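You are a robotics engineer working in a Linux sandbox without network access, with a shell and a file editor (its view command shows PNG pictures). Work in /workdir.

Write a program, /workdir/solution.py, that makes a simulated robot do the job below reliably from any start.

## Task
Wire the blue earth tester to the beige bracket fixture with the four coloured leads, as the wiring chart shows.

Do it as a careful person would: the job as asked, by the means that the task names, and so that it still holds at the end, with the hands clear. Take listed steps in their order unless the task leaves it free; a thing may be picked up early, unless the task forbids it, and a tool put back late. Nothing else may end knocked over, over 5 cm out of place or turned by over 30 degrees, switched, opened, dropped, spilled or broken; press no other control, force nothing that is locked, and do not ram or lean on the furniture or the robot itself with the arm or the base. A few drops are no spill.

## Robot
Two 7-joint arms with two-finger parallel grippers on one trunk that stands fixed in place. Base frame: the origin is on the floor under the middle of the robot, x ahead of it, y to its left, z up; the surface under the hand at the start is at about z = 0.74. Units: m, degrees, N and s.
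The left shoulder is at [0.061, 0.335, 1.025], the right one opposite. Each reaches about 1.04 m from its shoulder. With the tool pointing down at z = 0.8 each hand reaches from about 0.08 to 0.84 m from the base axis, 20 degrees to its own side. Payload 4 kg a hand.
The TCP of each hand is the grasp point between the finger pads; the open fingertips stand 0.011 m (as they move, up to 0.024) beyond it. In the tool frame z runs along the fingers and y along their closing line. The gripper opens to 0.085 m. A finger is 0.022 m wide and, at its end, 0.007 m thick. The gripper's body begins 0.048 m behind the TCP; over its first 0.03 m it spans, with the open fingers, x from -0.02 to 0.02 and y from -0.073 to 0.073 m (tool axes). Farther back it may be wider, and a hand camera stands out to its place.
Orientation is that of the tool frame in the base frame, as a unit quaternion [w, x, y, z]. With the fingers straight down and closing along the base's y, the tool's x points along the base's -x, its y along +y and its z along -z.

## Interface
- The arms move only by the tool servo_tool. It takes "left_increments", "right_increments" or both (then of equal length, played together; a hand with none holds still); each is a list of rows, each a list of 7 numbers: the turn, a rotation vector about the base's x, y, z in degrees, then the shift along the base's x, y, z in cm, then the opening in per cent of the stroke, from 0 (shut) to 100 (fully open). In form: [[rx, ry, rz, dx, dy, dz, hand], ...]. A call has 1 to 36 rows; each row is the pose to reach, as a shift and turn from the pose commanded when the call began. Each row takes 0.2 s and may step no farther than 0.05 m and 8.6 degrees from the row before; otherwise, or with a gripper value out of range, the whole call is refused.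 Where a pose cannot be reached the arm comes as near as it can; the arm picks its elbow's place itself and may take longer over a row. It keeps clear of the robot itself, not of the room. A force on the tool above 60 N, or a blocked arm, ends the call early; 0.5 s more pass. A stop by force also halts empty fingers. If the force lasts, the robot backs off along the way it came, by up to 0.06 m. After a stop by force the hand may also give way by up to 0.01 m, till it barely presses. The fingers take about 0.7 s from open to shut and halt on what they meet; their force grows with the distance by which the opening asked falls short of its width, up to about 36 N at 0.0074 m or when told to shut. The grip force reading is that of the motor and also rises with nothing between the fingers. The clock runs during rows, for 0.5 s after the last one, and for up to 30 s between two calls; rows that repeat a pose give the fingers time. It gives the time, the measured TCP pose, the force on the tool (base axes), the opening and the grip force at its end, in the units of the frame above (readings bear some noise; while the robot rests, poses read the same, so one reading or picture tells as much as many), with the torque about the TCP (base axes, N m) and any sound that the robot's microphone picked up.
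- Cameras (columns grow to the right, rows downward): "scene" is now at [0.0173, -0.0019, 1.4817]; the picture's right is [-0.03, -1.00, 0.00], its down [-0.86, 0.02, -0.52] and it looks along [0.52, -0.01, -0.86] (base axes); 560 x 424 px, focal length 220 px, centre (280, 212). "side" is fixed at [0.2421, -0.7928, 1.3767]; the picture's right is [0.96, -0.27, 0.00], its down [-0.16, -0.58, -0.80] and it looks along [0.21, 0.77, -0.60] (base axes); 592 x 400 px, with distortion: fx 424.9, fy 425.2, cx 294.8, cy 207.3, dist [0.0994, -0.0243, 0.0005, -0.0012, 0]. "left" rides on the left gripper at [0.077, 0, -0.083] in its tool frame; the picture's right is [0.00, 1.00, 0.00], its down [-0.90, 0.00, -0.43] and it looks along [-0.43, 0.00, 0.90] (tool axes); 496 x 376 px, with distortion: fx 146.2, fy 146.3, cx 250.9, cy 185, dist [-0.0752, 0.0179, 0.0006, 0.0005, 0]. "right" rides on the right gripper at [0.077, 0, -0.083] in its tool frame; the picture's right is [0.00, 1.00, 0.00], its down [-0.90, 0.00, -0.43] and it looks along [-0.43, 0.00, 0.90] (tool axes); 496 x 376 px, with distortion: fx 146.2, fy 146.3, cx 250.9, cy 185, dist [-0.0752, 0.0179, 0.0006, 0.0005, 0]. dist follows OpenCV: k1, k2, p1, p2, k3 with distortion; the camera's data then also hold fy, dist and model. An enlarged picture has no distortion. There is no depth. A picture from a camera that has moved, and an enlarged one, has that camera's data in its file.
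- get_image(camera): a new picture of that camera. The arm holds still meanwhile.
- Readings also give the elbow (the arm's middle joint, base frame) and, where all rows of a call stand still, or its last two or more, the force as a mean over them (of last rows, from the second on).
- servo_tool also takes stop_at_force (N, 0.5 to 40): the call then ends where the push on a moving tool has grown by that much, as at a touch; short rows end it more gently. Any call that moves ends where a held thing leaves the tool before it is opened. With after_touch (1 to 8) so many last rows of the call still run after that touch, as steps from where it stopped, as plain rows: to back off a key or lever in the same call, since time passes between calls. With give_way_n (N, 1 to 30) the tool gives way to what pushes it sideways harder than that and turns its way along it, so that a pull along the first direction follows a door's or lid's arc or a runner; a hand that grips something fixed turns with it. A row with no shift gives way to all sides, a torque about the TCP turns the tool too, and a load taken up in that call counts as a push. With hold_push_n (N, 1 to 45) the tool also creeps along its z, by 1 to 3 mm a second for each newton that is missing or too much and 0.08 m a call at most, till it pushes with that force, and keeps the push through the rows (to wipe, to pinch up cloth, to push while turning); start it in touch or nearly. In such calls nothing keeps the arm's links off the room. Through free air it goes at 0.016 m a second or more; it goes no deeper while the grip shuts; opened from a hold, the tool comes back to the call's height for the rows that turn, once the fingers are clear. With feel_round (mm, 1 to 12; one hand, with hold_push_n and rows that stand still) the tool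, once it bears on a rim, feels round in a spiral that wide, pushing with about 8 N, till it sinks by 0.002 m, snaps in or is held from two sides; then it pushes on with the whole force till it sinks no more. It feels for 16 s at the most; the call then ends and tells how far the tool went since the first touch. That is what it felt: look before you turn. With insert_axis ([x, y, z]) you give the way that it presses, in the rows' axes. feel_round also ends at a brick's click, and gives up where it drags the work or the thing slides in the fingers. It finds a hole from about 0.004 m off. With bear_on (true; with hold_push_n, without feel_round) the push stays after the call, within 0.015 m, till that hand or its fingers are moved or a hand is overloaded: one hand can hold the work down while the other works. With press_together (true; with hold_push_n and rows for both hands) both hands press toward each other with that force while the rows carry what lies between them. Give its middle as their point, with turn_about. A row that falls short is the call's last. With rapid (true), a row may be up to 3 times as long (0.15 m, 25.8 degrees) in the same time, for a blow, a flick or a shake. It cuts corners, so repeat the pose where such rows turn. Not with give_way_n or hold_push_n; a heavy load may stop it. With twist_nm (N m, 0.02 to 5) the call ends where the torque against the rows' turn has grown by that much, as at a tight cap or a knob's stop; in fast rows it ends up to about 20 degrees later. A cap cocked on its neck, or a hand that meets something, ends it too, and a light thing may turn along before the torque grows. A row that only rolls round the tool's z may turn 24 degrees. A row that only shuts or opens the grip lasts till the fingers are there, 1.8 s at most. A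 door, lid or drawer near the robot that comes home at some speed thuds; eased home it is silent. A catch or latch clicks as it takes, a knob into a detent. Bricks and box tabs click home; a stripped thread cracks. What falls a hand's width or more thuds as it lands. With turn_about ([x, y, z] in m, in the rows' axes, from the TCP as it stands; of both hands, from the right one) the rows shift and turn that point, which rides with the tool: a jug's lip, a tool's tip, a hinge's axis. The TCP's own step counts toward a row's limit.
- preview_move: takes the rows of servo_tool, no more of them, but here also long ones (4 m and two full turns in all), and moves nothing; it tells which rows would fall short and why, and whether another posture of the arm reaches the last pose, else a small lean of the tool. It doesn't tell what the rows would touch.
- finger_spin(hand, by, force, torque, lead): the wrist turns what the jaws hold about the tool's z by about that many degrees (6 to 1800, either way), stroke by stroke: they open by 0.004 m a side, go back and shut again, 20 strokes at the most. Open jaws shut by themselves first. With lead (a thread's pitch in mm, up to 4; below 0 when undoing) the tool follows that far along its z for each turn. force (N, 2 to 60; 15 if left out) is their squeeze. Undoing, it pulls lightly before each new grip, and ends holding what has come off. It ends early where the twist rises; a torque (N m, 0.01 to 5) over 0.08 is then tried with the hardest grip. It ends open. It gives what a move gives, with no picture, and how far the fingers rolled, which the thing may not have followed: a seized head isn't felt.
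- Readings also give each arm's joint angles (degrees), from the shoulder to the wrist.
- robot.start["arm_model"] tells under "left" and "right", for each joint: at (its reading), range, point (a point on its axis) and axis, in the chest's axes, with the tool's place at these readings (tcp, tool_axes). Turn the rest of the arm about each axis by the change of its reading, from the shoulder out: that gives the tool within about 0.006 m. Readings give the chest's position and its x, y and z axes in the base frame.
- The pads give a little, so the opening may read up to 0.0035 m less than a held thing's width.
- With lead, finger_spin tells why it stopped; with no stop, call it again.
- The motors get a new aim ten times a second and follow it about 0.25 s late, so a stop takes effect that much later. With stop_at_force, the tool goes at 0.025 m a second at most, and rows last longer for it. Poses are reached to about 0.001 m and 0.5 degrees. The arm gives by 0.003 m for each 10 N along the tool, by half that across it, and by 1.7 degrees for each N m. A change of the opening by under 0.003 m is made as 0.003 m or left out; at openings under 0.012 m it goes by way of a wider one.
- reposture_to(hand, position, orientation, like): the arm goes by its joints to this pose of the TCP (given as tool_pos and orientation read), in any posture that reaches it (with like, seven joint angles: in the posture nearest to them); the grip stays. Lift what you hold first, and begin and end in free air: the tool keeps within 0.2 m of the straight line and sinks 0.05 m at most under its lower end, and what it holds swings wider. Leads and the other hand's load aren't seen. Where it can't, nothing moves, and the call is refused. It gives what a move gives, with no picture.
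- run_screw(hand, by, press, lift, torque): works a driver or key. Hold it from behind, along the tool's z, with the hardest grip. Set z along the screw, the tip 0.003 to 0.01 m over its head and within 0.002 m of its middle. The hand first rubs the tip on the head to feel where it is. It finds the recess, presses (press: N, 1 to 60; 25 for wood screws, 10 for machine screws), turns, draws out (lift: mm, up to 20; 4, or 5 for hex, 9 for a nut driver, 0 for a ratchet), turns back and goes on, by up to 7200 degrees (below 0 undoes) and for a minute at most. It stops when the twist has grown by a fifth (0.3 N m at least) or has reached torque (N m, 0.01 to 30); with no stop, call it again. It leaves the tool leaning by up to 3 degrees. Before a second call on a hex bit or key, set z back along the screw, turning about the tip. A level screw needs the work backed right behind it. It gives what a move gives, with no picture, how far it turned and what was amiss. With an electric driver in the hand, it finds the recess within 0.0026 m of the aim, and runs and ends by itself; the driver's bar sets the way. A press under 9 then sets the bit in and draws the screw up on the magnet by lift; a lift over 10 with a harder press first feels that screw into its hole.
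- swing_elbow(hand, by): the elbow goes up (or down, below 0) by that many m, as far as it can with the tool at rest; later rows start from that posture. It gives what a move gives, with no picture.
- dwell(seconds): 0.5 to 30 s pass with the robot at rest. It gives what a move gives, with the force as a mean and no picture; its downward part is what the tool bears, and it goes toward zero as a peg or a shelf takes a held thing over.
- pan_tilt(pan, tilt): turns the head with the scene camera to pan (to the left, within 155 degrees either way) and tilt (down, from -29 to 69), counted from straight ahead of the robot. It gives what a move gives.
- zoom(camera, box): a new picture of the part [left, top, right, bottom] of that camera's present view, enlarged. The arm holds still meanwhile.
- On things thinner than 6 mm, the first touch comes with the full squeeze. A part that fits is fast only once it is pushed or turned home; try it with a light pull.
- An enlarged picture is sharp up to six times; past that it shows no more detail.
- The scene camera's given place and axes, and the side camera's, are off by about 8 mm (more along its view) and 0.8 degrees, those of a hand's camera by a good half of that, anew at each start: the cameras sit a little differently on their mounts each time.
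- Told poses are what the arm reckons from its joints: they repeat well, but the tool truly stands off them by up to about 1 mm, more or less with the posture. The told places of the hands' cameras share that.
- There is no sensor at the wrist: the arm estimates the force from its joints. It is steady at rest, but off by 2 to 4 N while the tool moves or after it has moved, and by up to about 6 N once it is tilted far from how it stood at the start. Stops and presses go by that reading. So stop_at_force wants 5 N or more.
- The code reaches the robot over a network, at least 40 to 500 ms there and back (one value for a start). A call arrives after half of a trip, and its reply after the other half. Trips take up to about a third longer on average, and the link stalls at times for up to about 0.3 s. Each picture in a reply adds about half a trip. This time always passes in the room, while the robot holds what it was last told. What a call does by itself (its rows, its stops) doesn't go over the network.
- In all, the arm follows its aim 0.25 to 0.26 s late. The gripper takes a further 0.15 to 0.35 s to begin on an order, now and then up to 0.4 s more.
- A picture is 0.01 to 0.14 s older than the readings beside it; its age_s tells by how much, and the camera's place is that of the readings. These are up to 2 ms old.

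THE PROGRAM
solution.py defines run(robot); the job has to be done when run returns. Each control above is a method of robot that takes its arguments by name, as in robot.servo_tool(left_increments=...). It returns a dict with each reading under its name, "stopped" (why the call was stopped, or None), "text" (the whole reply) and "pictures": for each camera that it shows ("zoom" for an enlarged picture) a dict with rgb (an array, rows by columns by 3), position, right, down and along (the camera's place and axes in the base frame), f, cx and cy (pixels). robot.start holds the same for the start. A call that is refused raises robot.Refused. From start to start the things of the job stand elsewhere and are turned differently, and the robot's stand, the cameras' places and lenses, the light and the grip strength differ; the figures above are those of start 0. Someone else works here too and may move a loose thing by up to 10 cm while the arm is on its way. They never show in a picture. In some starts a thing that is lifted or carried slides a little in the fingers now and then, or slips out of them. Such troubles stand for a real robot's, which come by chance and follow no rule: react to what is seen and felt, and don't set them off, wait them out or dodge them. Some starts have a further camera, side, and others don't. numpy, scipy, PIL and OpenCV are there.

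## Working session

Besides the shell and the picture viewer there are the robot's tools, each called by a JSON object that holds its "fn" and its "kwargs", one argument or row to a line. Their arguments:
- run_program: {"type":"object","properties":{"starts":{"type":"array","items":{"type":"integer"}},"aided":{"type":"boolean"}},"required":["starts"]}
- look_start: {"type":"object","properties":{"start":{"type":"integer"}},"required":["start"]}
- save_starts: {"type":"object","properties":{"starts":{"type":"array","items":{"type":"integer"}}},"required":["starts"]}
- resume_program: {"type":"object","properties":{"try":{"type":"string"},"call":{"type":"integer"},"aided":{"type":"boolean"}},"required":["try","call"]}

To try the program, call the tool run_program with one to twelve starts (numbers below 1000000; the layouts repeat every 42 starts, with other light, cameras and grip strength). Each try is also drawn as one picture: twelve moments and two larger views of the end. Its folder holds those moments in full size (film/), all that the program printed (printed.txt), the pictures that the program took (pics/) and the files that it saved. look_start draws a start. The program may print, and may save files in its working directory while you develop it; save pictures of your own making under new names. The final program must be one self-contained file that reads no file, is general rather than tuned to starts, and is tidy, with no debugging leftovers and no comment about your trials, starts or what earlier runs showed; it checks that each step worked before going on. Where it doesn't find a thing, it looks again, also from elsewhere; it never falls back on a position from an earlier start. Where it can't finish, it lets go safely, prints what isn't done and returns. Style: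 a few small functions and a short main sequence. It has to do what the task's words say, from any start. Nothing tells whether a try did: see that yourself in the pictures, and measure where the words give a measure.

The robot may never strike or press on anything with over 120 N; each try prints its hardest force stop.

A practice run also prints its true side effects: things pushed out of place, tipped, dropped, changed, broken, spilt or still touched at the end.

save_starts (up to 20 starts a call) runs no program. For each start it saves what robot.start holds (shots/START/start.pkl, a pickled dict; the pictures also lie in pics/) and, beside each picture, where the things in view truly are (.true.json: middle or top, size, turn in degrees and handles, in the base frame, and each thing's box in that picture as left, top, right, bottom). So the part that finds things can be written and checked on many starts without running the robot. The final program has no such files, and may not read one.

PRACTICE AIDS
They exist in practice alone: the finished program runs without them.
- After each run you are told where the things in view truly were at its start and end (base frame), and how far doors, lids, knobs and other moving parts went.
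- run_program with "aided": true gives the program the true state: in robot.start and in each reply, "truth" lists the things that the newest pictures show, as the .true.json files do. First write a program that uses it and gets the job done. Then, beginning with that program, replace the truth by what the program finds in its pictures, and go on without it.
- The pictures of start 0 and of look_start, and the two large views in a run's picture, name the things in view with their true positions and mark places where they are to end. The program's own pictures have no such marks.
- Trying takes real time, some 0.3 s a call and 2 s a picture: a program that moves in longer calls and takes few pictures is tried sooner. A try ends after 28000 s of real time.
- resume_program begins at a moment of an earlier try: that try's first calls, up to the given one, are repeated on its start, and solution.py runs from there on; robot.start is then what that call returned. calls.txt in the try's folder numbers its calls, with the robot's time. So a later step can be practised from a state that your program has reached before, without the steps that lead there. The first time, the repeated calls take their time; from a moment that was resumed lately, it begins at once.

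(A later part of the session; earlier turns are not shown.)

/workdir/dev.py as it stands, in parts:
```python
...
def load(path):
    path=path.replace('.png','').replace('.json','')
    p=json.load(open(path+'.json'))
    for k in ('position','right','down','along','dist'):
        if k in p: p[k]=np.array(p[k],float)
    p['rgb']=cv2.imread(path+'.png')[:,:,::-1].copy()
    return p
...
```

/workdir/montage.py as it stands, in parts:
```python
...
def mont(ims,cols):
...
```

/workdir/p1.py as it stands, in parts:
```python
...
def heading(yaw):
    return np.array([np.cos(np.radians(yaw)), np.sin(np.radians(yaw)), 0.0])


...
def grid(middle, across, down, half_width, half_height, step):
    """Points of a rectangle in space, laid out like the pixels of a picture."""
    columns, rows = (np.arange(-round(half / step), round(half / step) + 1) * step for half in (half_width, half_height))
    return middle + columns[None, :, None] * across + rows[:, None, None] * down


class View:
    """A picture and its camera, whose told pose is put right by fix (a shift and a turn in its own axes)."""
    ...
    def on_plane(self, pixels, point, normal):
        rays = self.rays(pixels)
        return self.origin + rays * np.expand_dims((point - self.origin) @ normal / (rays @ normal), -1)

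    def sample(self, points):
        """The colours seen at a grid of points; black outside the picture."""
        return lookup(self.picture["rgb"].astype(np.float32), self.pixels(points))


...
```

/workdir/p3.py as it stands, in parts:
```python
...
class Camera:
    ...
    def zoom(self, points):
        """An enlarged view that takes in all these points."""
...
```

```bash
cd /workdir; ls; cat p1.py
```

```text
ba1.py
dev.py
kin.py
lib0.py
montage.py
p1.py
p3.py
pics
runs
shots
solution.py
start0
t1.py
view
"""Wires the earth tester to the bracket fixture with the four leads, as the wiring chart shows."""
from dataclasses import dataclass, field

import cv2
import numpy as np
from scipy.optimize import least_squares, linear_sum_assignment
from scipy.spatial.transform import Rotation

X, Y, Z = np.eye(3)

# The bench and the two boxes (m).
TABLE_Z = 0.74
BENCH_FRONT, BENCH_HALF_WIDTH = 0.335, 0.58     # from the boxes' faces, and from their middle
BOX_HALF_WIDTH, BOX_DEPTH = 0.11, 0.17
BOX_HEIGHT = {"tester": 0.122, "fixture": 0.095}
SOCKET_Z, SOCKET_PITCH = TABLE_Z + 0.045, 0.052
SOCKET_LABELS = {"tester": "ABCD", "fixture": "1234"}
HUES = {"red": 0, "yellow": 46, "green": 130, "blue": 217}


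class Trouble(Exception):
    """A step did not work out; the caller looks again and tries anew."""


# ---------------------------------------------------------------- geometry

def unit(vector):
    return vector / np.linalg.norm(vector, axis=-1, keepdims=True)


def heading(yaw):
    return np.array([np.cos(np.radians(yaw)), np.sin(np.radians(yaw)), 0.0])


def yaw_of(vector):
    return float(np.degrees(np.arctan2(vector[1], vector[0])))


def attitude(yaw, tilt=0.0, roll=0.0):
    """Tool axes: fingers down, camera behind as seen along yaw, leaning back by tilt, rolled about yaw."""
    return Rotation.from_euler("yxz", [-tilt, roll, yaw], degrees=True).as_matrix() @ np.diag([-1.0, 1.0, -1.0])


def grid(middle, across, down, half_width, half_height, step):
    """Points of a rectangle in space, laid out like the pixels of a picture."""
    columns, rows = (np.arange(-round(half / step), round(half / step) + 1) * step for half in (half_width, half_height))
    return middle + columns[None, :, None] * across + rows[:, None, None] * down


class View:
    """A picture and its camera, whose told pose is put right by fix (a shift and a turn in its own axes)."""

    def __init__(self, picture, fix=np.zeros(6)):
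        self.picture = picture
        told = np.stack([picture[name] for name in ("right", "down", "along")], axis=1)
        self.origin = picture["position"] + told @ fix[:3]
        self.axes = (Rotation.from_matrix(told) * Rotation.from_rotvec(fix[3:])).as_matrix()
        self.centre = np.array([picture["cx"], picture["cy"]]) - 0.5

    def pixels(self, points):
        local = (points - self.origin) @ self.axes
        flat = local[..., :2] / np.maximum(local[..., 2:], 1e-3)
        if "dist" in self.picture:
            radius = (flat ** 2).sum(axis=-1, keepdims=True)
            flat = flat * (1 + self.picture["dist"][0] * radius + self.picture["dist"][1] * radius ** 2)
        return self.centre + self.picture["f"] * flat

    def rays(self, pixels):
        flat = (pixels - self.centre) / self.picture["f"]
        return unit(flat @ self.axes[:, :2].T + self.axes[:, 2])

    def on_plane(self, pixels, point, normal):
        rays = self.rays(pixels)
        return self.origin + rays * np.expand_dims((point - self.origin) @ normal / (rays @ normal), -1)

    def sample(self, points):
        """The colours seen at a grid of points; black outside the picture."""
        return lookup(self.picture["rgb"].astype(np.float32), self.pixels(points))


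def lookup(image, pixels):
    return cv2.remap(image, np.ascontiguousarray(pixels, np.float32), None, cv2.INTER_LINEAR)


def peak(scores):
    """The highest score and its place (column, row), to a fraction of a pixel."""
    _, best, _, (column, row) = cv2.minMaxLoc(scores)
    place = np.array([column, row], float)
    if 0 < column < scores.shape[1] - 1 and 0 < row < scores.shape[0] - 1:
        for axis, (a, b, c) in enumerate((scores[row, column - 1:column + 2], scores[row - 1:row + 2, column])):
            place[axis] += 0.5 * (a - c) / min(a - 2 * b + c, -1e-9)
    return best, place


# ---------------------------------------------------------------- colours

def balanced(rgb, grey):
    """Takes the colour cast out of a picture, given how the grey bench looks in it."""
    return (rgb * (140.0 / grey)).astype(np.float32)


def colour_mask(rgb, colour):
    hue, saturation, value = cv2.split(cv2.cvtColor(rgb, cv2.COLOR_RGB2HSV))
    off = np.abs((hue - HUES[colour] + 180) % 360 - 180)
    return (off < (18 if colour in ("red", "yellow") else 35)) & (saturation > 0.36) & (value * saturation > 30)


def largest_blob(mask):
    count, labels, stats, _ = cv2.connectedComponentsWithStats(mask.astype(np.uint8))
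    if count < 2:
        raise Trouble("a thing that was looked for isn't in the picture")
    return np.argwhere(labels == 1 + np.argmax(stats[1:, cv2.CC_STAT_AREA]))[:, ::-1].astype(float)


# ---------------------------------------------------------------- boxes and sockets

@dataclass
class Box:
    name: str
    middle: np.ndarray      # on the front face, midway between the sockets
    yaw: float = 0.0        # of the way into the sockets

    @property
    def inward(self):
        return heading(self.yaw)

    @property
    def rightward(self):
        return heading(self.yaw - 90)

    @property
    def sockets(self):
        return self.middle + np.outer(np.arange(4) - 1.5, SOCKET_PITCH * self.rightward)

    def socket(self, label):
        return self.sockets[SOCKET_LABELS[self.name].index(label)]

    def corners(self, margin):
        foot = np.append(self.middle[:2], TABLE_Z)
        return np.array([foot + a * self.inward + b * self.rightward + c * Z
                         for a in (-margin, BOX_DEPTH + margin)
                         for b in (-BOX_HALF_WIDTH - margin, BOX_HALF_WIDTH + margin)
                         for c in (0, BOX_HEIGHT[self.name])])

    def distance(self, points):
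        """From each point to the box."""
        offset = points - self.middle
        gaps = [np.abs(offset @ self.inward - BOX_DEPTH / 2) - BOX_DEPTH / 2,
                np.abs(offset @ self.rightward) - BOX_HALF_WIDTH,
                points[..., 2] - TABLE_Z - BOX_HEIGHT[self.name]]
        return np.linalg.norm(np.maximum(gaps, 0), axis=0)


def socket_scores(view, box, middle, half_width, half_height, step, radius=0.0105):
    """How much each place of a part of the face looks like a socket: a bright ring on a dark disc."""
    blur = max(0.0003, 0.9 * np.linalg.norm(middle - view.origin) / view.picture["f"])
    distance = np.linalg.norm(grid(0, X, Y, radius, radius, step / 3), axis=-1)
    pattern = ((distance > 0.008) | (np.abs(distance - 0.003) < 0.0003)).astype(np.float32)
    size = 2 * round(radius / step) + 1
    pattern = cv2.resize(cv2.GaussianBlur(pattern, (0, 0), 3 * blur / step), (size, size), interpolation=cv2.INTER_AREA)
    points = grid(middle, box.rightward, -Z, half_width + radius, half_height + radius, step)
    scores = cv2.matchTemplate(view.sample(points)[..., 2].copy(), pattern, cv2.TM_CCOEFF_NORMED)
    return scores, points[size // 2, size // 2]


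def find_socket(view, box, guess, reach, radius=0.0105):
    """The pixel of the socket near guess, or None."""
    step = 0.0002
    scores, corner = socket_scores(view, box, guess, reach, reach, step, radius)
    best, (column, row) = peak(scores)
    return view.pixels(corner + step * (column * box.rightward - row * Z)) if best > 0.65 else None


def find_socket_row(view, box, reach):
    """Moves a box to where the view shows four sockets in a row, at most reach to either side."""
    step = 0.001
    pitch = round(SOCKET_PITCH / step)
    scores, corner = socket_scores(view, box, box.middle, reach + 1.5 * SOCKET_PITCH, 0.03, step)
    scores = cv2.dilate(scores, np.ones((7, 13)))
    width = scores.shape[1] - 3 * pitch
    rows = np.mean([scores[:, k * pitch:k * pitch + width] for k in range(4)], axis=0)
    best, (column, row) = peak(cv2.blur(rows, (7, 5)))
    if best < 0.6:
        raise Trouble(f"the {box.name}'s sockets weren't seen")
    middle = corner + step * ((column + 1.5 * pitch) * box.rightward - row * Z)
    return Box(box.name, view.on_plane(view.pixels(middle), SOCKET_Z * Z, Z), box.yaw), best


def tester_guess(view, grey):
    """The tester, roughly, from the far edge of its blue top."""
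    blue = colour_mask(balanced(view.picture["rgb"], grey), "blue").astype(np.uint8)
    patch = largest_blob(cv2.morphologyEx(blue, cv2.MORPH_OPEN, np.ones((7, 7))))
    top = view.on_plane(patch, (TABLE_Z + BOX_HEIGHT["tester"]) * Z, Z)
    back = np.percentile(top[:, 0], 99)
    sides = top[top[:, 0] > back - 0.1, 1]
    return Box("tester", np.array([back - BOX_DEPTH, (sides.min() + sides.max()) / 2, SOCKET_Z]))
```

```bash
cd /workdir; cat p3.py; cat dev.py; cat montage.py
```

```text
# ---------------------------------------------------------------- the robot

HAND_CAMERA = np.array([0.077, 0.0, -0.083])                                        # in tool axes
HAND_CAMERA_AXES = np.array([[0, 1, 0], [-0.902, 0, -0.431], [-0.431, 0, 0.902]]).T
WRIST, FINGERTIP, STROKE = 0.31, 0.024, 0.085       # behind the TCP, beyond the TCP, widest opening


class Camera:
    def __init__(self, robot, name):
        self.robot, self.name = robot, name
        self.lens = robot.start["pictures"][name]
        self.fix = np.zeros(6)
        self.grey = np.full(3, 140.0)

    def whole(self):
        self.lens = self.robot.get_image(camera=self.name)["pictures"][self.name]
        return View(self.lens, self.fix)

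    def zoom(self, points):
        """An enlarged view that takes in all these points."""
        size = np.array(self.lens["rgb"].shape[1::-1], float)
        pixels = View(self.lens, self.fix).pixels(np.reshape(points, (-1, 3)))
        half = size * np.clip((np.ptp(pixels, axis=0) / size).max(), 1 / 6, 0.99) / 2
        middle = np.clip((pixels.min(axis=0) + pixels.max(axis=0)) / 2, half, size - half)
        box = np.r_[middle - half, middle + half].round(1).tolist()
        return View(self.robot.zoom(camera=self.name, box=box)["pictures"]["zoom"], self.fix)


class Hand:
    def __init__(self, robot, name):
        self.robot, self.name = robot, name
        self.side = 1 if name == "left" else -1
        self.shoulder = np.array([0.06, 0.333 * self.side, 1.025])
        self.camera = Camera(robot, name)
        self.reading = robot.start
        self.opening = STROKE
        self.parked = False

    @property
    def position(self):
        return np.array(self.reading[self.name + "_tool_pos"])

    @property
    def axes(self):
        return Rotation.from_quat(np.roll(self.reading[self.name + "_orientation"], -1)).as_matrix()

    @property
    def width(self):
        return self.reading[self.name + "_width"]

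    def look(self, points):
        right, down, along = (self.axes @ HAND_CAMERA_AXES).T
        self.camera.lens = dict(self.camera.lens, position=self.position + self.axes @ HAND_CAMERA,
                                right=right, down=down, along=along)
        return self.camera.zoom(points)

    def rows(self, shift, turn, count):
        percent = 100 * self.opening / STROKE
        return [[*(turn * k / count).tolist(), *(100 * shift * k / count).tolist(), percent] for k in range(1, count + 1)]

    def step(self, shift, turn=np.zeros(3), pace=0.03, settle=0, **options):
        """Shifts and turns the tool; tells whether something stopped it."""
        count = int(np.clip(np.ceil(max(np.linalg.norm(shift) / pace, np.linalg.norm(turn) / 7)), 1, 36 - settle))
        rows = self.rows(shift, turn, count)
        self.parked = False
        self.reading = self.robot.servo_tool(**{self.name + "_increments": rows + rows[-1:] * settle}, **options)
        return self.reading["stopped"] is not None

    def turn_to(self, axes):
        return Rotation.from_matrix(axes @ self.axes.T).as_rotvec(degrees=True)

    def go(self, position, axes=None, **options):
        turn = np.zeros(3) if axes is None else self.turn_to(axes)
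        return self.step(position - self.position, turn, **options)

    def grip(self, opening):
        self.opening = opening
        self.step(np.zeros(3))

    def wrist_angle(self, position, yaw):
        """The last joint's angle at this pose if the elbow stands upright."""
        return (175 + self.side * (yaw_of(position - self.shoulder) - yaw) + 175) % 360 - 170

    def travel(self, position, axes):
        """Goes through free air to a pose, in a posture from which the hand can turn to face the boxes."""
        swing = -self.side * yaw_of(position - self.shoulder)
        like = [swing, 25, 0, 95, 0, 60, min(self.wrist_angle(position, yaw_of(-axes[:, 0])), 170)]
        self.reading = self.robot.reposture_to(hand=self.name, position=position.tolist(), like=like,
                                               orientation=np.roll(Rotation.from_matrix(axes).as_quat(), 1).tolist())
        self.parked = False

    def park(self):
        """Takes the hand out of the scene camera's way."""
        if not self.parked:
            self.travel(np.array([0.23, 0.70 * self.side, 1.08]), attitude(100 * self.side))
            self.parked = True


# ---------------------------------------------------------------- getting to know the bench

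def fit_camera(sightings, box=None, spread=(0.004, 0.007)):
    """The camera's fix (and the box's pose, if one is given) that best explains sightings of sockets."""
    def placed(values):
        return Box(box.name, box.middle + values[6:9], box.yaw + np.degrees(values[9]))

    def misfit(values):
        errors = [values[:3] / spread[0], values[3:6] / spread[1]]
        if box:
            errors.append([(placed(values).middle[2] - SOCKET_Z) / 0.0005])
        for view, target, pixel in sightings:
            point = placed(values).sockets[target] if box else target
            errors.append((View(view.picture, values[:6]).pixels(point) - pixel) / view.picture["f"] / 0.0015)
        return np.concatenate(errors)

    fit = least_squares(misfit, np.zeros(10 if box else 6), x_scale=0.001, loss="soft_l1", f_scale=2)
    return fit.x[:6], box and placed(fit.x)


def measure_box(hand, box):
    """Looks at a box's sockets from several sides, which fixes both them and the hand camera's mount."""
    sightings = []
    for yaw, tilt, back, up in ((0, 0, 0.09, 0.11), (30, 10, 0.10, 0.10), (-20, 10, 0.10, 0.10), (0, 20, 0.11, 0.06)):
        yaw = box.yaw + hand.side * yaw
        pose = box.middle - back * heading(yaw) + up * Z, attitude(yaw, tilt)
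        hand.travel(*pose) if hand.parked else hand.go(*pose)
        view = hand.look(box.middle + np.outer([-0.125, 0.125], box.rightward))
        if not sightings:
            box = find_socket_row(view, box, 0.035)[0]
        found = [(view, k, find_socket(view, box, socket, 0.016)) for k, socket in enumerate(box.sockets)]
        sightings += [sighting for sighting in found if sighting[2] is not None]
    if len(sightings) < 9:
        raise Trouble(f"too few of the {box.name}'s sockets were seen")
    hand.camera.fix, box = fit_camera(sightings, box)
    return box


def find_boxes(scene, hands):
    whole = scene.whole()
    scene.grey = np.median(whole.sample(grid(np.array([0.47, 0, TABLE_Z]), Y, X, 0.3, 0.05, 0.01)), axis=(0, 1))
    tester = tester_guess(whole, scene.grey)
    view = scene.zoom(tester.middle + np.outer([0.15, -0.55], Y))
    tester = find_socket_row(view, tester, 0.03)[0]
    fixture = find_socket_row(view, Box("fixture", tester.middle - 0.37 * Y), 0.1)[0]
    boxes, sightings = {}, []
    for rough in (tester, fixture):
        box = boxes[rough.name] = measure_box(hands[rough.name], rough)
        hands[rough.name].park()
        found = [(view, socket, find_socket(view, rough, guess, 0.008)) for socket, guess in zip(box.sockets, rough.sockets)]
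        sightings += [sighting for sighting in found if sighting[2] is not None]
    scene.fix = fit_camera(sightings, spread=(0.007, 0.012))[0]
    return boxes
import numpy as np, cv2, json, glob, pickle
from montage import mont
np.set_printoptions(precision=4,suppress=True,linewidth=200)
def load(path):
    path=path.replace('.png','').replace('.json','')
    p=json.load(open(path+'.json'))
    for k in ('position','right','down','along','dist'):
        if k in p: p[k]=np.array(p[k],float)
    p['rgb']=cv2.imread(path+'.png')[:,:,::-1].copy()
    return p
def ray(p,u,v):
    return p['along']+p['right']*(u-p['cx'])/p['f']+p['down']*(v-p['cy'])/p['f']
def onz(p,u,v,z):
    d=ray(p,u,v); return p['position']+d*(z-p['position'][2])/d[2]
def onx(p,u,v,x):
    d=ray(p,u,v); return p['position']+d*(x-p['position'][0])/d[0]
from lib0 import project, attitude
def rectify(p,o,eu,ev,nu,nv,res):
    U,V=np.meshgrid(np.arange(nu)*res,np.arange(nv)*res)
    X=np.asarray(o)+U[...,None]*np.asarray(eu)+V[...,None]*np.asarray(ev)
    m=project(p,X).astype(np.float32)
    return cv2.remap(p['rgb'],m[...,0],m[...,1],cv2.INTER_CUBIC)
import cv2,numpy as np,sys
def mont(ims,cols):
    h=max(i.shape[0] for i in ims); w=max(i.shape[1] for i in ims)
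    rows=(len(ims)+cols-1)//cols
    M=np.zeros((rows*h,cols*w,3),np.uint8)
    for k,i in enumerate(ims):
        if i.ndim==2: i=cv2.cvtColor(i,cv2.COLOR_GRAY2BGR)
        M[k//cols*h:k//cols*h+i.shape[0],k%cols*w:k%cols*w+i.shape[1]]=i
    return M
```

View /workdir/view/b.png

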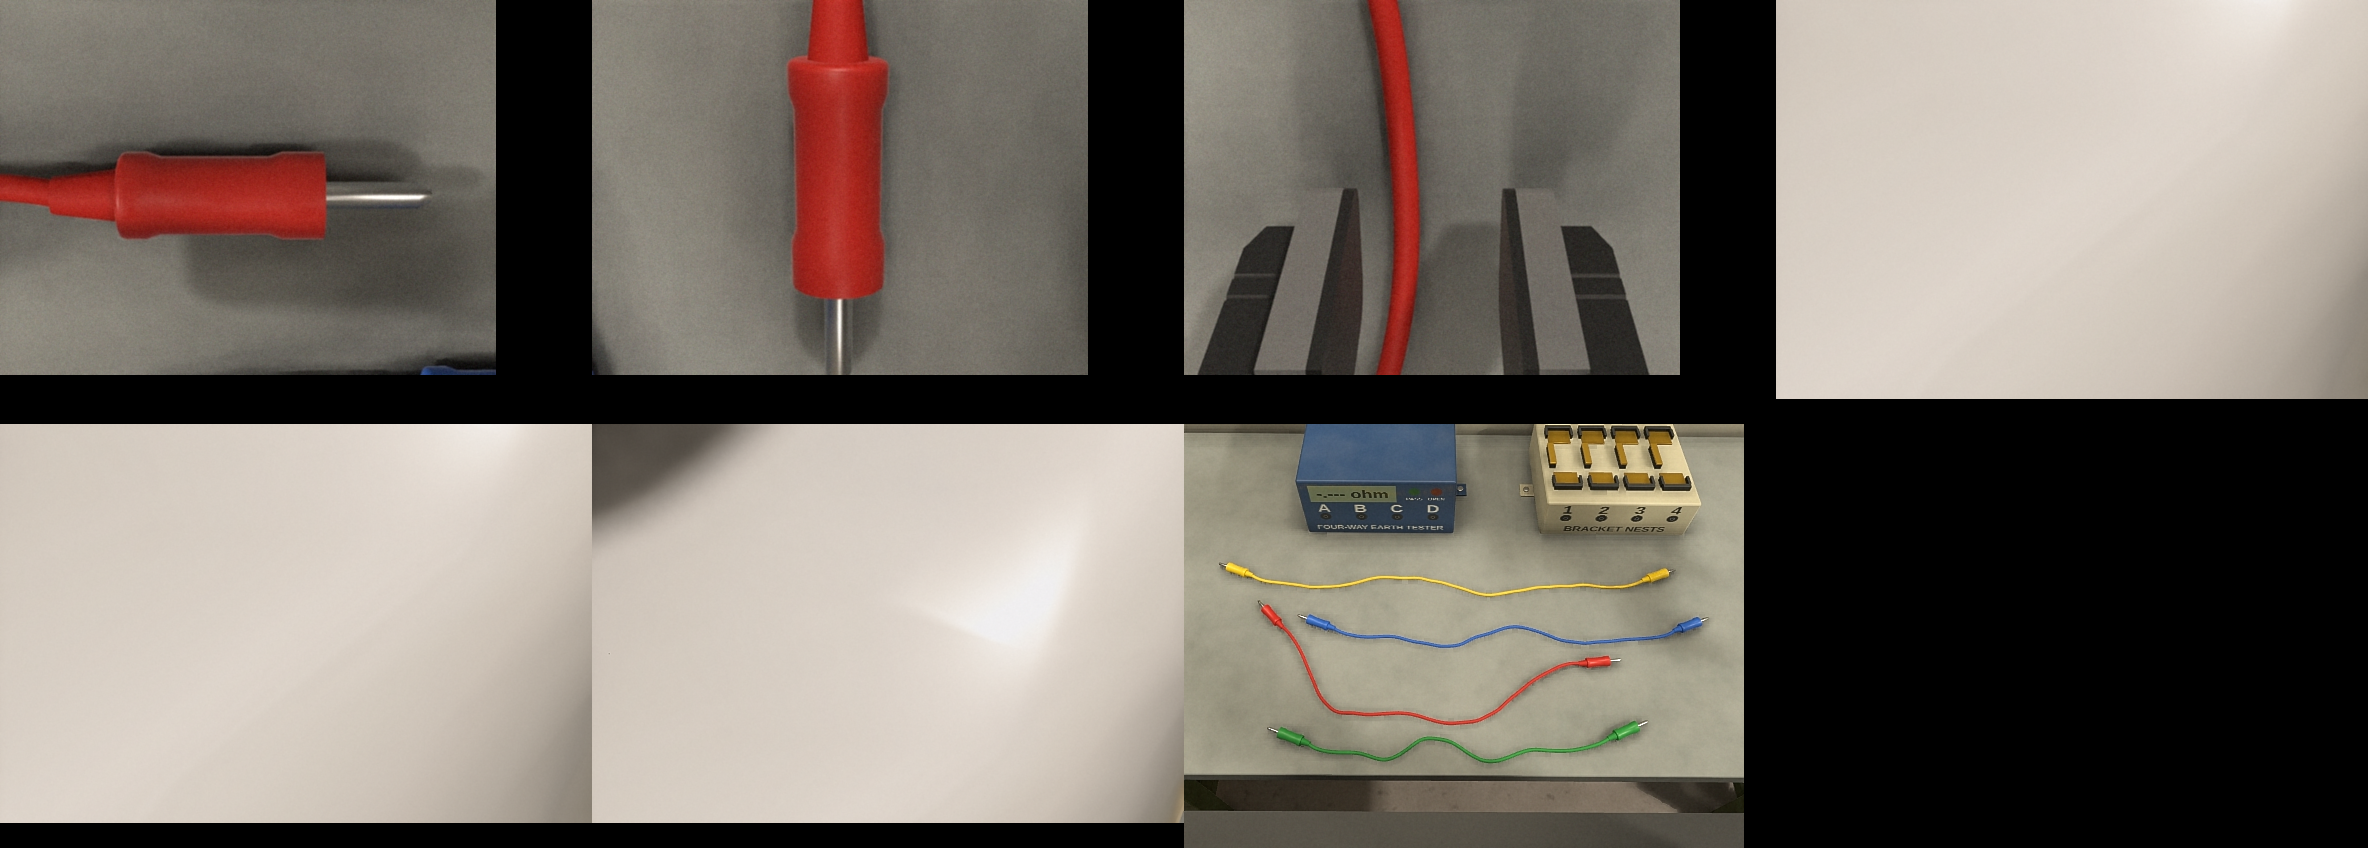

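```bash
cd /workdir; sed -n '/^def run/,$p' solution.py; cat runs/013*/printed.txt; ls runs/013*/pics | head -60; ls runs
```

```text
def run(robot):
    L,R=Hand(robot,'left'),Hand(robot,'right');hands={'tester':L,'fixture':R};scene=Camera(robot,'scene')
    L.park();R.park();robot.pan_tilt(pan=0,tilt=52)
    boxes=find_boxes(scene,hands)
    print(boxes,L.camera.fix,R.camera.fix,scene.fix)
    c=np.array([0.333,0.122,0.7465])
    L.travel(c+[0,0,0.08],attitude(-20))
    L.go(c+[0,0,0.035]+0.01*heading(-20),attitude(-20));L.look(c)
    L.travel(c+[0,0,0.08],attitude(70))
    L.go(c+[0,0,0.035]+0.04*heading(70),attitude(70));L.look(c)
    p0=L.position;a=[]
    for k in range(6):L.step(0.002*X,settle=0);a.append(L.position-p0-0.002*X*(k+1))
    print(np.array(a).T*1000)
    p0=L.position;a=[]
    for k in range(6):L.step(-0.002*X,settle=3);a.append(L.position-p0+0.002*X*(k+1))
    print(np.array(a).T*1000)
    p0=L.position;a=[]
    for k in range(6):L.step(0*X,settle=0);a.append(L.position-p0)
    print(np.array(a).T*1000)
    p0=L.position;a=[]
    for k in range(6):L.step(0.0005*(Y+Z),settle=1);a.append(L.position-p0-0.0005*(Y+Z)*(k+1))
    print(np.array(a).T*1000)
    L.park()
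    v=scene.zoom([c+[0.1,0.1,0],c-[0.1,0.2,0]])
    pts=grid(c-0.085*Y,X,Y,0.04,0.01,0.001);m=colour_mask(balanced(v.sample(pts),scene.grey),'red')
    g=pts[m].mean(0);a=pts[:5][m[:5]].mean(0);b=pts[-5:][m[-5:]].mean(0);yaw=yaw_of(b-a);g[2]=TABLE_Z;print(g,yaw)
    L.grip(0.02);L.travel(g+0.10*Z,attitude(yaw));L.go(g+0.035*Z);L.look(g)
    print(L.step(-0.02*Z,pace=0.002,stop_at_force=5),L.position)
    L.step(0.001*Z);L.grip(0);print(L.position,L.width,L.reading['left_gripper_force'])
    side=Camera(robot,'side');side.zoom([g+0.1*Y+0.1*Z,g-0.1*Y])
    L.step(0.06*Z);side.zoom([g+0.1*Y+0.1*Z,g-0.1*Y]);print(L.width)
    print(L.go(np.array([0.36,0.18,0.84]),attitude(30),stop_at_force=10),L.reading['t'],L.width)
    side.zoom([L.position+0.15*Y+0.05*Z,L.position-0.1*Y-0.1*Z])
    print(L.go(np.array([0.33,0.16,0.768]),stop_at_force=10),L.reading['t'],L.width)
    L.grip(0.02);L.step(0.08*Z);L.park();scene.zoom([c+[0.2,0.25,0],c-[0.1,0.5,0]])
{'tester': Box(name='tester', middle=array([0.5332, 0.0753, 0.785 ]), yaw=np.float64(0.3557989317473373)), 'fixture': Box(name='fixture', middle=array([ 0.5344, -0.2754,  0.785 ]), yaw=np.float64(0.22291885452007795))} [ 0.0005  0.0045  0.0041 -0.0012  0.0161 -0.004 ] [-0.0037 -0.0006  0.0027  0.0034 -0.0036  0.0014] [ 0.0019 -0.005   0.013   0.0155 -0.0004 -0.0113]
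[[ 0.4  0.3  0.1  0.2  0.7  0.7]
 [-0.2 -0.3 -0.5 -0.3 -0.4 -0.4]
 [ 0.4  0.7  0.3  0.2  0.4  0.3]]
[[-0.3 -0.   0.1 -0.1 -0.1 -0. ]
 [ 0.   0.1  0.1  0.1  0.1  0.1]
 [-0.1  0.   0.1 -0.1 -0.1 -0.2]]
[[0.  0.  0.  0.  0.  0. ]
 [0.1 0.1 0.1 0.1 0.1 0.1]
 [0.  0.  0.  0.  0.  0. ]]
[[ 0.   0.   0.  -0.1 -0.2 -0.2]
 [ 0.5  0.   0.1 -0.4  0.3 -0.2]
 [ 0.9  0.2  0.8  0.1  0.9  0.2]]
[0.31   0.0367 0.74  ] 94.34933373471816
True [0.3094 0.0361 0.7633]
[0.3094 0.0362 0.7645] 0.0033 35.4
0.0033
False 108.5 0.0033
False 112.6 0.0033
000_left.json
000_left.png
000_right.json
000_right.png
000_scene.json
000_scene.png
000_side.json
000_side.png
005_scene.json
005_scene.png
006_zoom.json
006_zoom.png
009_zoom.json
009_zoom.png
011_zoom.json
011_zoom.png
013_zoom.json
013_zoom.png
016_zoom.json
016_zoom.png
020_zoom.json
020_zoom.png
023_zoom.json
023_zoom.png
025_zoom.json
025_zoom.png
027_zoom.json
027_zoom.png
033_zoom.json
033_zoom.png
037_zoom.json
037_zoom.png
069_zoom.json
069_zoom.png
074_zoom.json
074_zoom.png
079_zoom.json
079_zoom.png
081_zoom.json
081_zoom.png
084_zoom.json
084_zoom.png
090_zoom.json
090_zoom.png
004_start0
005_start0
006_start0
007_start0
008_start0
009_start0
010_start0
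011_start46
011_start50
011_start54
011_start57
011_start62
011_start64
011_start66
011_start67
011_start71
011_start72
011_start74
011_start82
012_start0
013_start0
```

```bash
cd /workdir; cat > t2.py <<'E'
from dev import *
exec(open('p1.py').read())
fix=np.array([ 0.0005,0.0045,0.0041,-0.0012,0.0161,-0.004])
v=View(load('runs/013_start0/pics/033_zoom'),fix)
print(v.origin,v.picture['f'])
# plug axis in plane z=0.7465
pts=grid(v.on_plane(np.array([230,196.]),0.7465*Z,Z),heading(-110),heading(160),0.036,0.012,0.00005)
im=v.sample(pts)
red=(im[...,0]-0.5*(im[...,1]+im[...,2]))
for c in range(0,im.shape[1],20):
    col=red[:,c]; on=np.where(col>35)[0]
    if len(on): print(round(c*0.05,1), round((on.max()-on.min())*0.05,2), round((on.max()+on.min())*0.025,2))
cv2.imwrite('view/a.png',im[:,:,::-1])
E
python3 t2.py
```

```text
[0.2764 0.1445 0.8617] 865.9
22.0 13.75 11.48
23.0 14.75 11.98
24.0 14.8 11.95
25.0 14.75 11.98
26.0 14.8 11.95
27.0 14.85 11.98
28.0 14.8 11.95
29.0 14.1 12.0
30.0 13.4 12.0
31.0 13.2 12.0
32.0 13.2 12.0
33.0 13.2 12.0
34.0 13.25 11.98
35.0 13.25 11.98
36.0 13.2 11.95
37.0 13.25 11.98
38.0 13.2 11.95
39.0 13.25 11.98
40.0 13.2 11.95
41.0 13.2 11.95
42.0 13.15 11.98
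43.0 13.2 11.95
44.0 13.15 11.98
45.0 13.2 11.95
46.0 13.2 11.95
47.0 13.6 12.05
48.0 14.35 12.02
49.0 14.7 11.9
50.0 14.7 11.85
51.0 14.7 11.85
52.0 14.25 11.68
53.0 11.55 10.92
54.0 8.75 11.98
55.0 8.5 11.95
56.0 8.25 11.92
57.0 8.0 11.9
58.0 7.75 11.92
59.0 7.45 11.92
60.0 7.15 11.92
61.0 6.9 11.95
62.0 6.7 11.95
63.0 6.1 11.85
64.0 4.9 12.6
65.0 4.85 12.78
66.0 4.8 12.9
67.0 4.8 13.05
68.0 4.75 13.18
69.0 4.8 13.25
70.0 4.5 13.2[ WARN:0@0.571] global loadsave.cpp:1063 imwrite_ Unsupported depth image for selected encoder is fallbacked to CV_8U.
```

```bash
cd /workdir; for r in 007 008 009 010 012; do echo == $r; ls runs/${r}_start0/pics/*.png | xargs -n1 basename | tr '\n' ' '; echo; done; cat runs/010_start0/calls.txt | head -60 | cut -c1-150
```

```text
== 007
020_left.png 021_zoom.png 028_left.png 029_zoom.png 046_left.png 047_zoom.png 048_scene.png 059_scene.png 
== 008
023_left.png 031_left.png 036_left.png 044_left.png 049_left.png 056_left.png 061_left.png 068_left.png 
== 009
089_left.png 
== 010
022_left.png 023_zoom.png 024_left.png 027_left.png 028_zoom.png 029_left.png 037_left.png 038_zoom.png 039_left.png 050_left.png 051_zoom.png 052_left.png 
== 012
000_left.png 000_right.png 000_scene.png 000_side.png 005_scene.png 006_zoom.png 009_zoom.png 
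1 1.8 s servo_tool
2 4.6 s servo_tool
3 5.8 s servo_tool
4 6.0 s get_image
5 6.1 s zoom
6 7.8 s servo_tool
7 7.9 s get_image
8 8.1 s zoom
9 9.4 s servo_tool
10 9.5 s get_image
11 9.7 s zoom
12 10.8 s servo_tool
13 13.6 s servo_tool
14 14.4 s servo_tool
15 15.7 s servo_tool
16 16.5 s servo_tool
17 17.3 s servo_tool
18 17.4 s get_image
19 17.6 s zoom
20 17.8 s get_image
21 22.5 s servo_tool
22 22.6 s get_image
23 22.8 s zoom
24 22.9 s get_image
25 25.4 s servo_tool
26 27.5 s servo_tool
27 30.0 s servo_tool
28 33.5 s servo_tool
29 36.9 s servo_tool
30 37.0 s get_image
31 37.2 s zoom
32 37.4 s get_image
33 38.6 s servo_tool
34 39.9 s servo_tool
35 41.1 s servo_tool
36 42.3 s servo_tool
37 43.5 s servo_tool
38 44.8 s servo_tool
39 46.0 s servo_tool
40 47.2 s servo_tool
41 47.3 s get_image
42 47.5 s zoom
43 47.7 s get_image
```

```bash
cd /workdir; python3 -c "
from dev import *
fs=['runs/007_start0/pics/021_zoom','runs/007_start0/pics/029_zoom','runs/007_start0/pics/047_zoom','runs/010_start0/pics/023_zoom','runs/010_start0/pics/028_zoom','runs/010_start0/pics/038_zoom']
cv2.imwrite('view/a.png',mont([cv2.imread(f+'.png') for f in fs],3))
for f in fs: p=load(f);print(p['f'],p['cx'],p['cy'],p['position'],p['along'])
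"
```

```text
848.2 256.8 -91.0 [0.3969 0.1022 0.8712] [ 0.5825 -0.0061 -0.8128]
854.0 254.8 -52.6 [0.4072 0.1018 0.871 ] [ 0.5823 -0.0061 -0.8129]
858.7 260.5 -8.4 [0.4242 0.1021 0.8733] [ 0.5645 -0.0018 -0.8254]
848.2 260.7 -92.0 [0.4025 0.1021 0.8742] [ 0.5774  0.0009 -0.8164]
852.8 260.2 -46.8 [0.4145 0.101  0.8739] [ 0.5778  0.0054 -0.8162]
859.9 261.3 0.5 [0.4295 0.1015 0.8756] [ 0.5521  0.0061 -0.8337]
```

View /workdir/view/a.png

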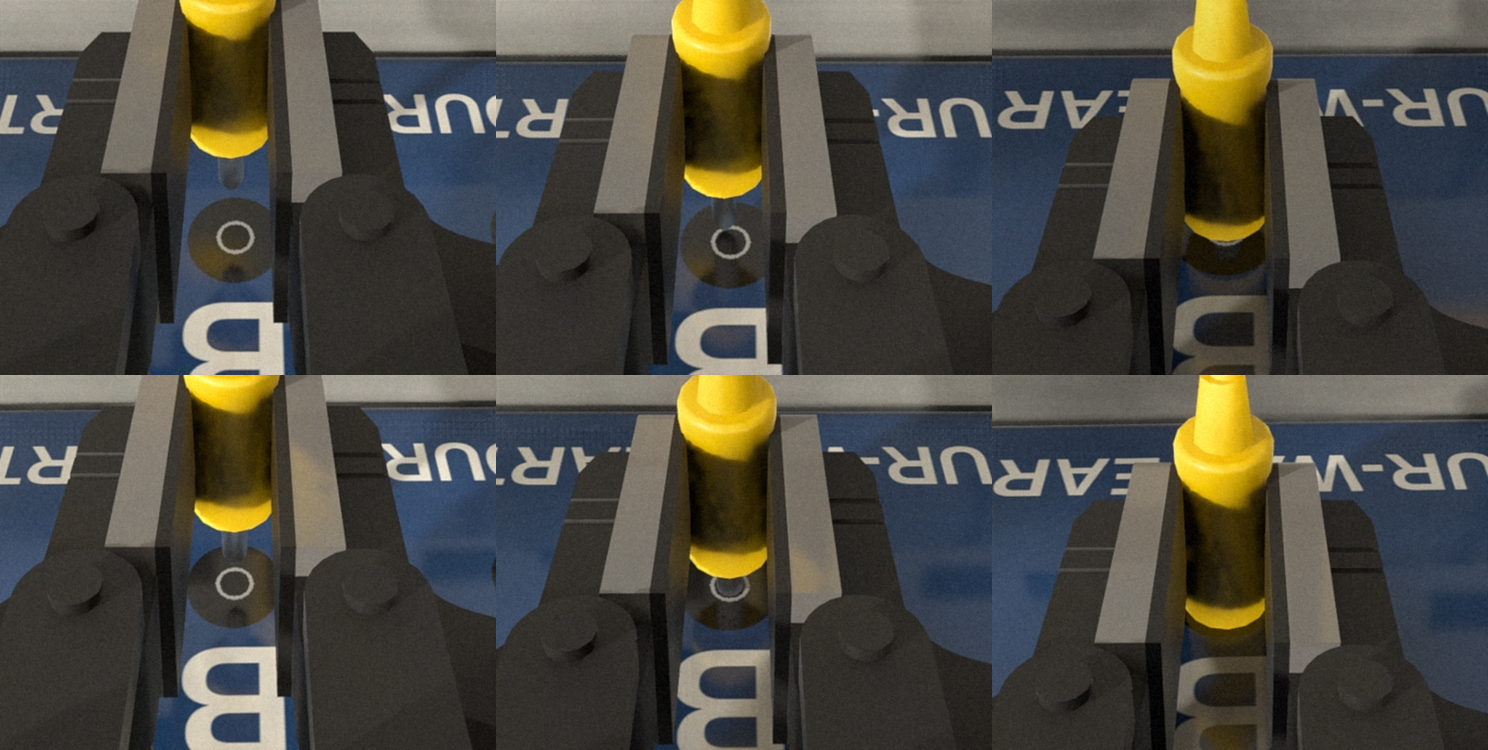

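```bash
cd /workdir; ls runs/011_start46/pics; cat runs/011_start46/calls.txt; python3 -c "
from dev import *
for f in sorted(glob.glob('runs/011_start46/pics/*.png')):
    p=load(f);print(f,p['f'],p['along'],p['position'])
"; ls shots/0 shots/0/pics; cat shots/3/pics/*scene.true.json | head -c 2500
```

```text
000_left.json
000_left.png
000_right.json
000_right.png
000_scene.json
000_scene.png
000_side.json
000_side.png
004_scene.json
004_scene.png
005_zoom.json
005_zoom.png
006_zoom.json
006_zoom.png
007_zoom.json
007_zoom.png
1 4.4 s reposture_to
2 8.8 s reposture_to
3 9.0 s get_image
4 9.1 s zoom
5 9.3 s zoom
6 9.4 s zoom
runs/011_start46/pics/000_left.png 146.2 [ 0.4291  0.0005 -0.9033] [0.3671 0.1169 1.2151]
runs/011_start46/pics/000_right.png 146.2 [ 0.4326  0.0004 -0.9016] [ 0.3656 -0.3143  1.1576]
runs/011_start46/pics/000_scene.png 261.6 [ 0.5652 -0.1252 -0.8154] [ 0.0207 -0.017   1.4873]
runs/011_start46/pics/000_side.png 513.5 [ 0.5391  0.627  -0.5624] [ 0.0231 -0.8322  1.3902]
runs/011_start46/pics/004_scene.png 261.6 [ 0.5652 -0.1251 -0.8154] [ 0.0207 -0.017   1.4873]
runs/011_start46/pics/005_zoom.png 671.8 [ 0.5652 -0.1251 -0.8154] [ 0.0207 -0.017   1.4873]
runs/011_start46/pics/006_zoom.png 719.8 [ 0.5652 -0.1251 -0.8154] [ 0.0207 -0.017   1.4873]
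runs/011_start46/pics/007_zoom.png 719.8 [ 0.5653 -0.1251 -0.8154] [ 0.0207 -0.017   1.4873]
shots/0:
pics
start.pkl

shots/0/pics:
000_left.json
000_left.png
000_left.true.json
000_right.json
000_right.png
000_right.true.json
000_scene.json
000_scene.png
000_scene.true.json
000_side.json
000_side.png
000_side.true.json
{"time_s": 0.0, "things": [{"name": "red test lead", "centre": [0.397, -0.025, 0.743], "corners": [[0.42, -0.254, 0.746], [0.391, 0.204, 0.746], [0.391, 0.204, 0.746], [0.42, -0.254, 0.746]], "top_z": 0.746, "box": [229, 287, 381, 298]}, {"name": "red plug", "centre": [0.398, 0.229, 0.746], "size": [0.013, 0.013, 0.056], "yaw": -16.0, "tilt": 90, "foot_top_z": [0.74, 0.753], "box": [213, 281, 229, 289]}, {"name": "red plug", "centre": [0.43, -0.278, 0.746], "size": [0.013, 0.013, 0.056], "yaw": -156.0, "tilt": 90, "foot_top_z": [0.74, 0.753], "box": [381, 285, 397, 292]}, {"name": "yellow test lead", "centre": [0.558, -0.06, 0.742], "corners": [[0.592, -0.337, 0.746], [0.542, 0.219, 0.746], [0.542, 0.219, 0.746], [0.592, -0.337, 0.746]], "top_z": 0.746, "box": [234, 245, 398, 253]}, {"name": "yellow plug", "centre": [0.549, 0.245, 0.746], "size": [0.013, 0.013, 0.056], "yaw": -15.0, "tilt": 90, "foot_top_z": [0.74, 0.753], "box": [220, 241, 234, 247]}, {"name": "yellow plug", "centre": [0.603, -0.361, 0.746], "size": [0.013, 0.013, 0.056], "yaw": -155.0, "tilt": 90, "foot_top_z": [0.74, 0.753], "box": [397, 240, 411, 246]}, {"name": "green test lead", "centre": [0.341, -0.058, 0.743], "corners": [[0.352, -0.238, 0.746], [0.351, 0.121, 0.746], [0.351, 0.121, 0.746], [0.352, -0.238, 0.746]], "top_z": 0.746, "box": [254, 303, 379, 318]}, {"name": "green plug", "centre": [0.36, 0.145, 0.746], "size": [0.013, 0.013, 0.056], "yaw": -20.0, "tilt": 90, "foot_top_z":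 [0.74, 0.753], "box": [238, 295, 255, 304]}, {"name": "green plug", "centre": [0.361, -0.262, 0.746], "size": [0.013, 0.013, 0.056], "yaw": -160.0, "tilt": 90, "foot_top_z": [0.74, 0.753], "box": [379, 307, 396, 314]}, {"name": "blue test lead", "centre": [0.499, 0.066, 0.743], "corners": [[0.541, -0.16, 0.746], [0.477, 0.294, 0.746], [0.477, 0.294, 0.746], [0.541, -0.16, 0.746]], "top_z": 0.746, "box": [207, 254, 346, 266]}, {"name": "blue plug", "centre": [0.483, 0.32, 0.746], "size": [0.013, 0.013, 0.056], "yaw": -12.0, "tilt": 90, "foot_top_z": [0.74, 0.753], "box": [193, 256, 208, 262]}, {"name": "blue plug", "centre": [0.553, -0.183, 0.746], "size": [0.013, 0.013, 0.056], "yaw": -152.0, "tilt": 90, "foot_top_z": [0.74, 0.753], "box": [346, 249, 360, 255]}]}
```

```bash
cd /workdir; python3 -c "
from dev import *
ims=[cv2.imread(sorted(glob.glob(d+'/pics/*zoom.png'))[0]) for d in sorted(glob.glob('runs/011_*'))]
cv2.imwrite('view/a.png',mont(ims,4))
ims=[cv2.imread(sorted(glob.glob(d+'/pics/*scene.png'))[1]) for d in sorted(glob.glob('runs/011_*'))]
cv2.imwrite('view/b.png',mont(ims[:6],3))
"
```

```text
(no output)
```

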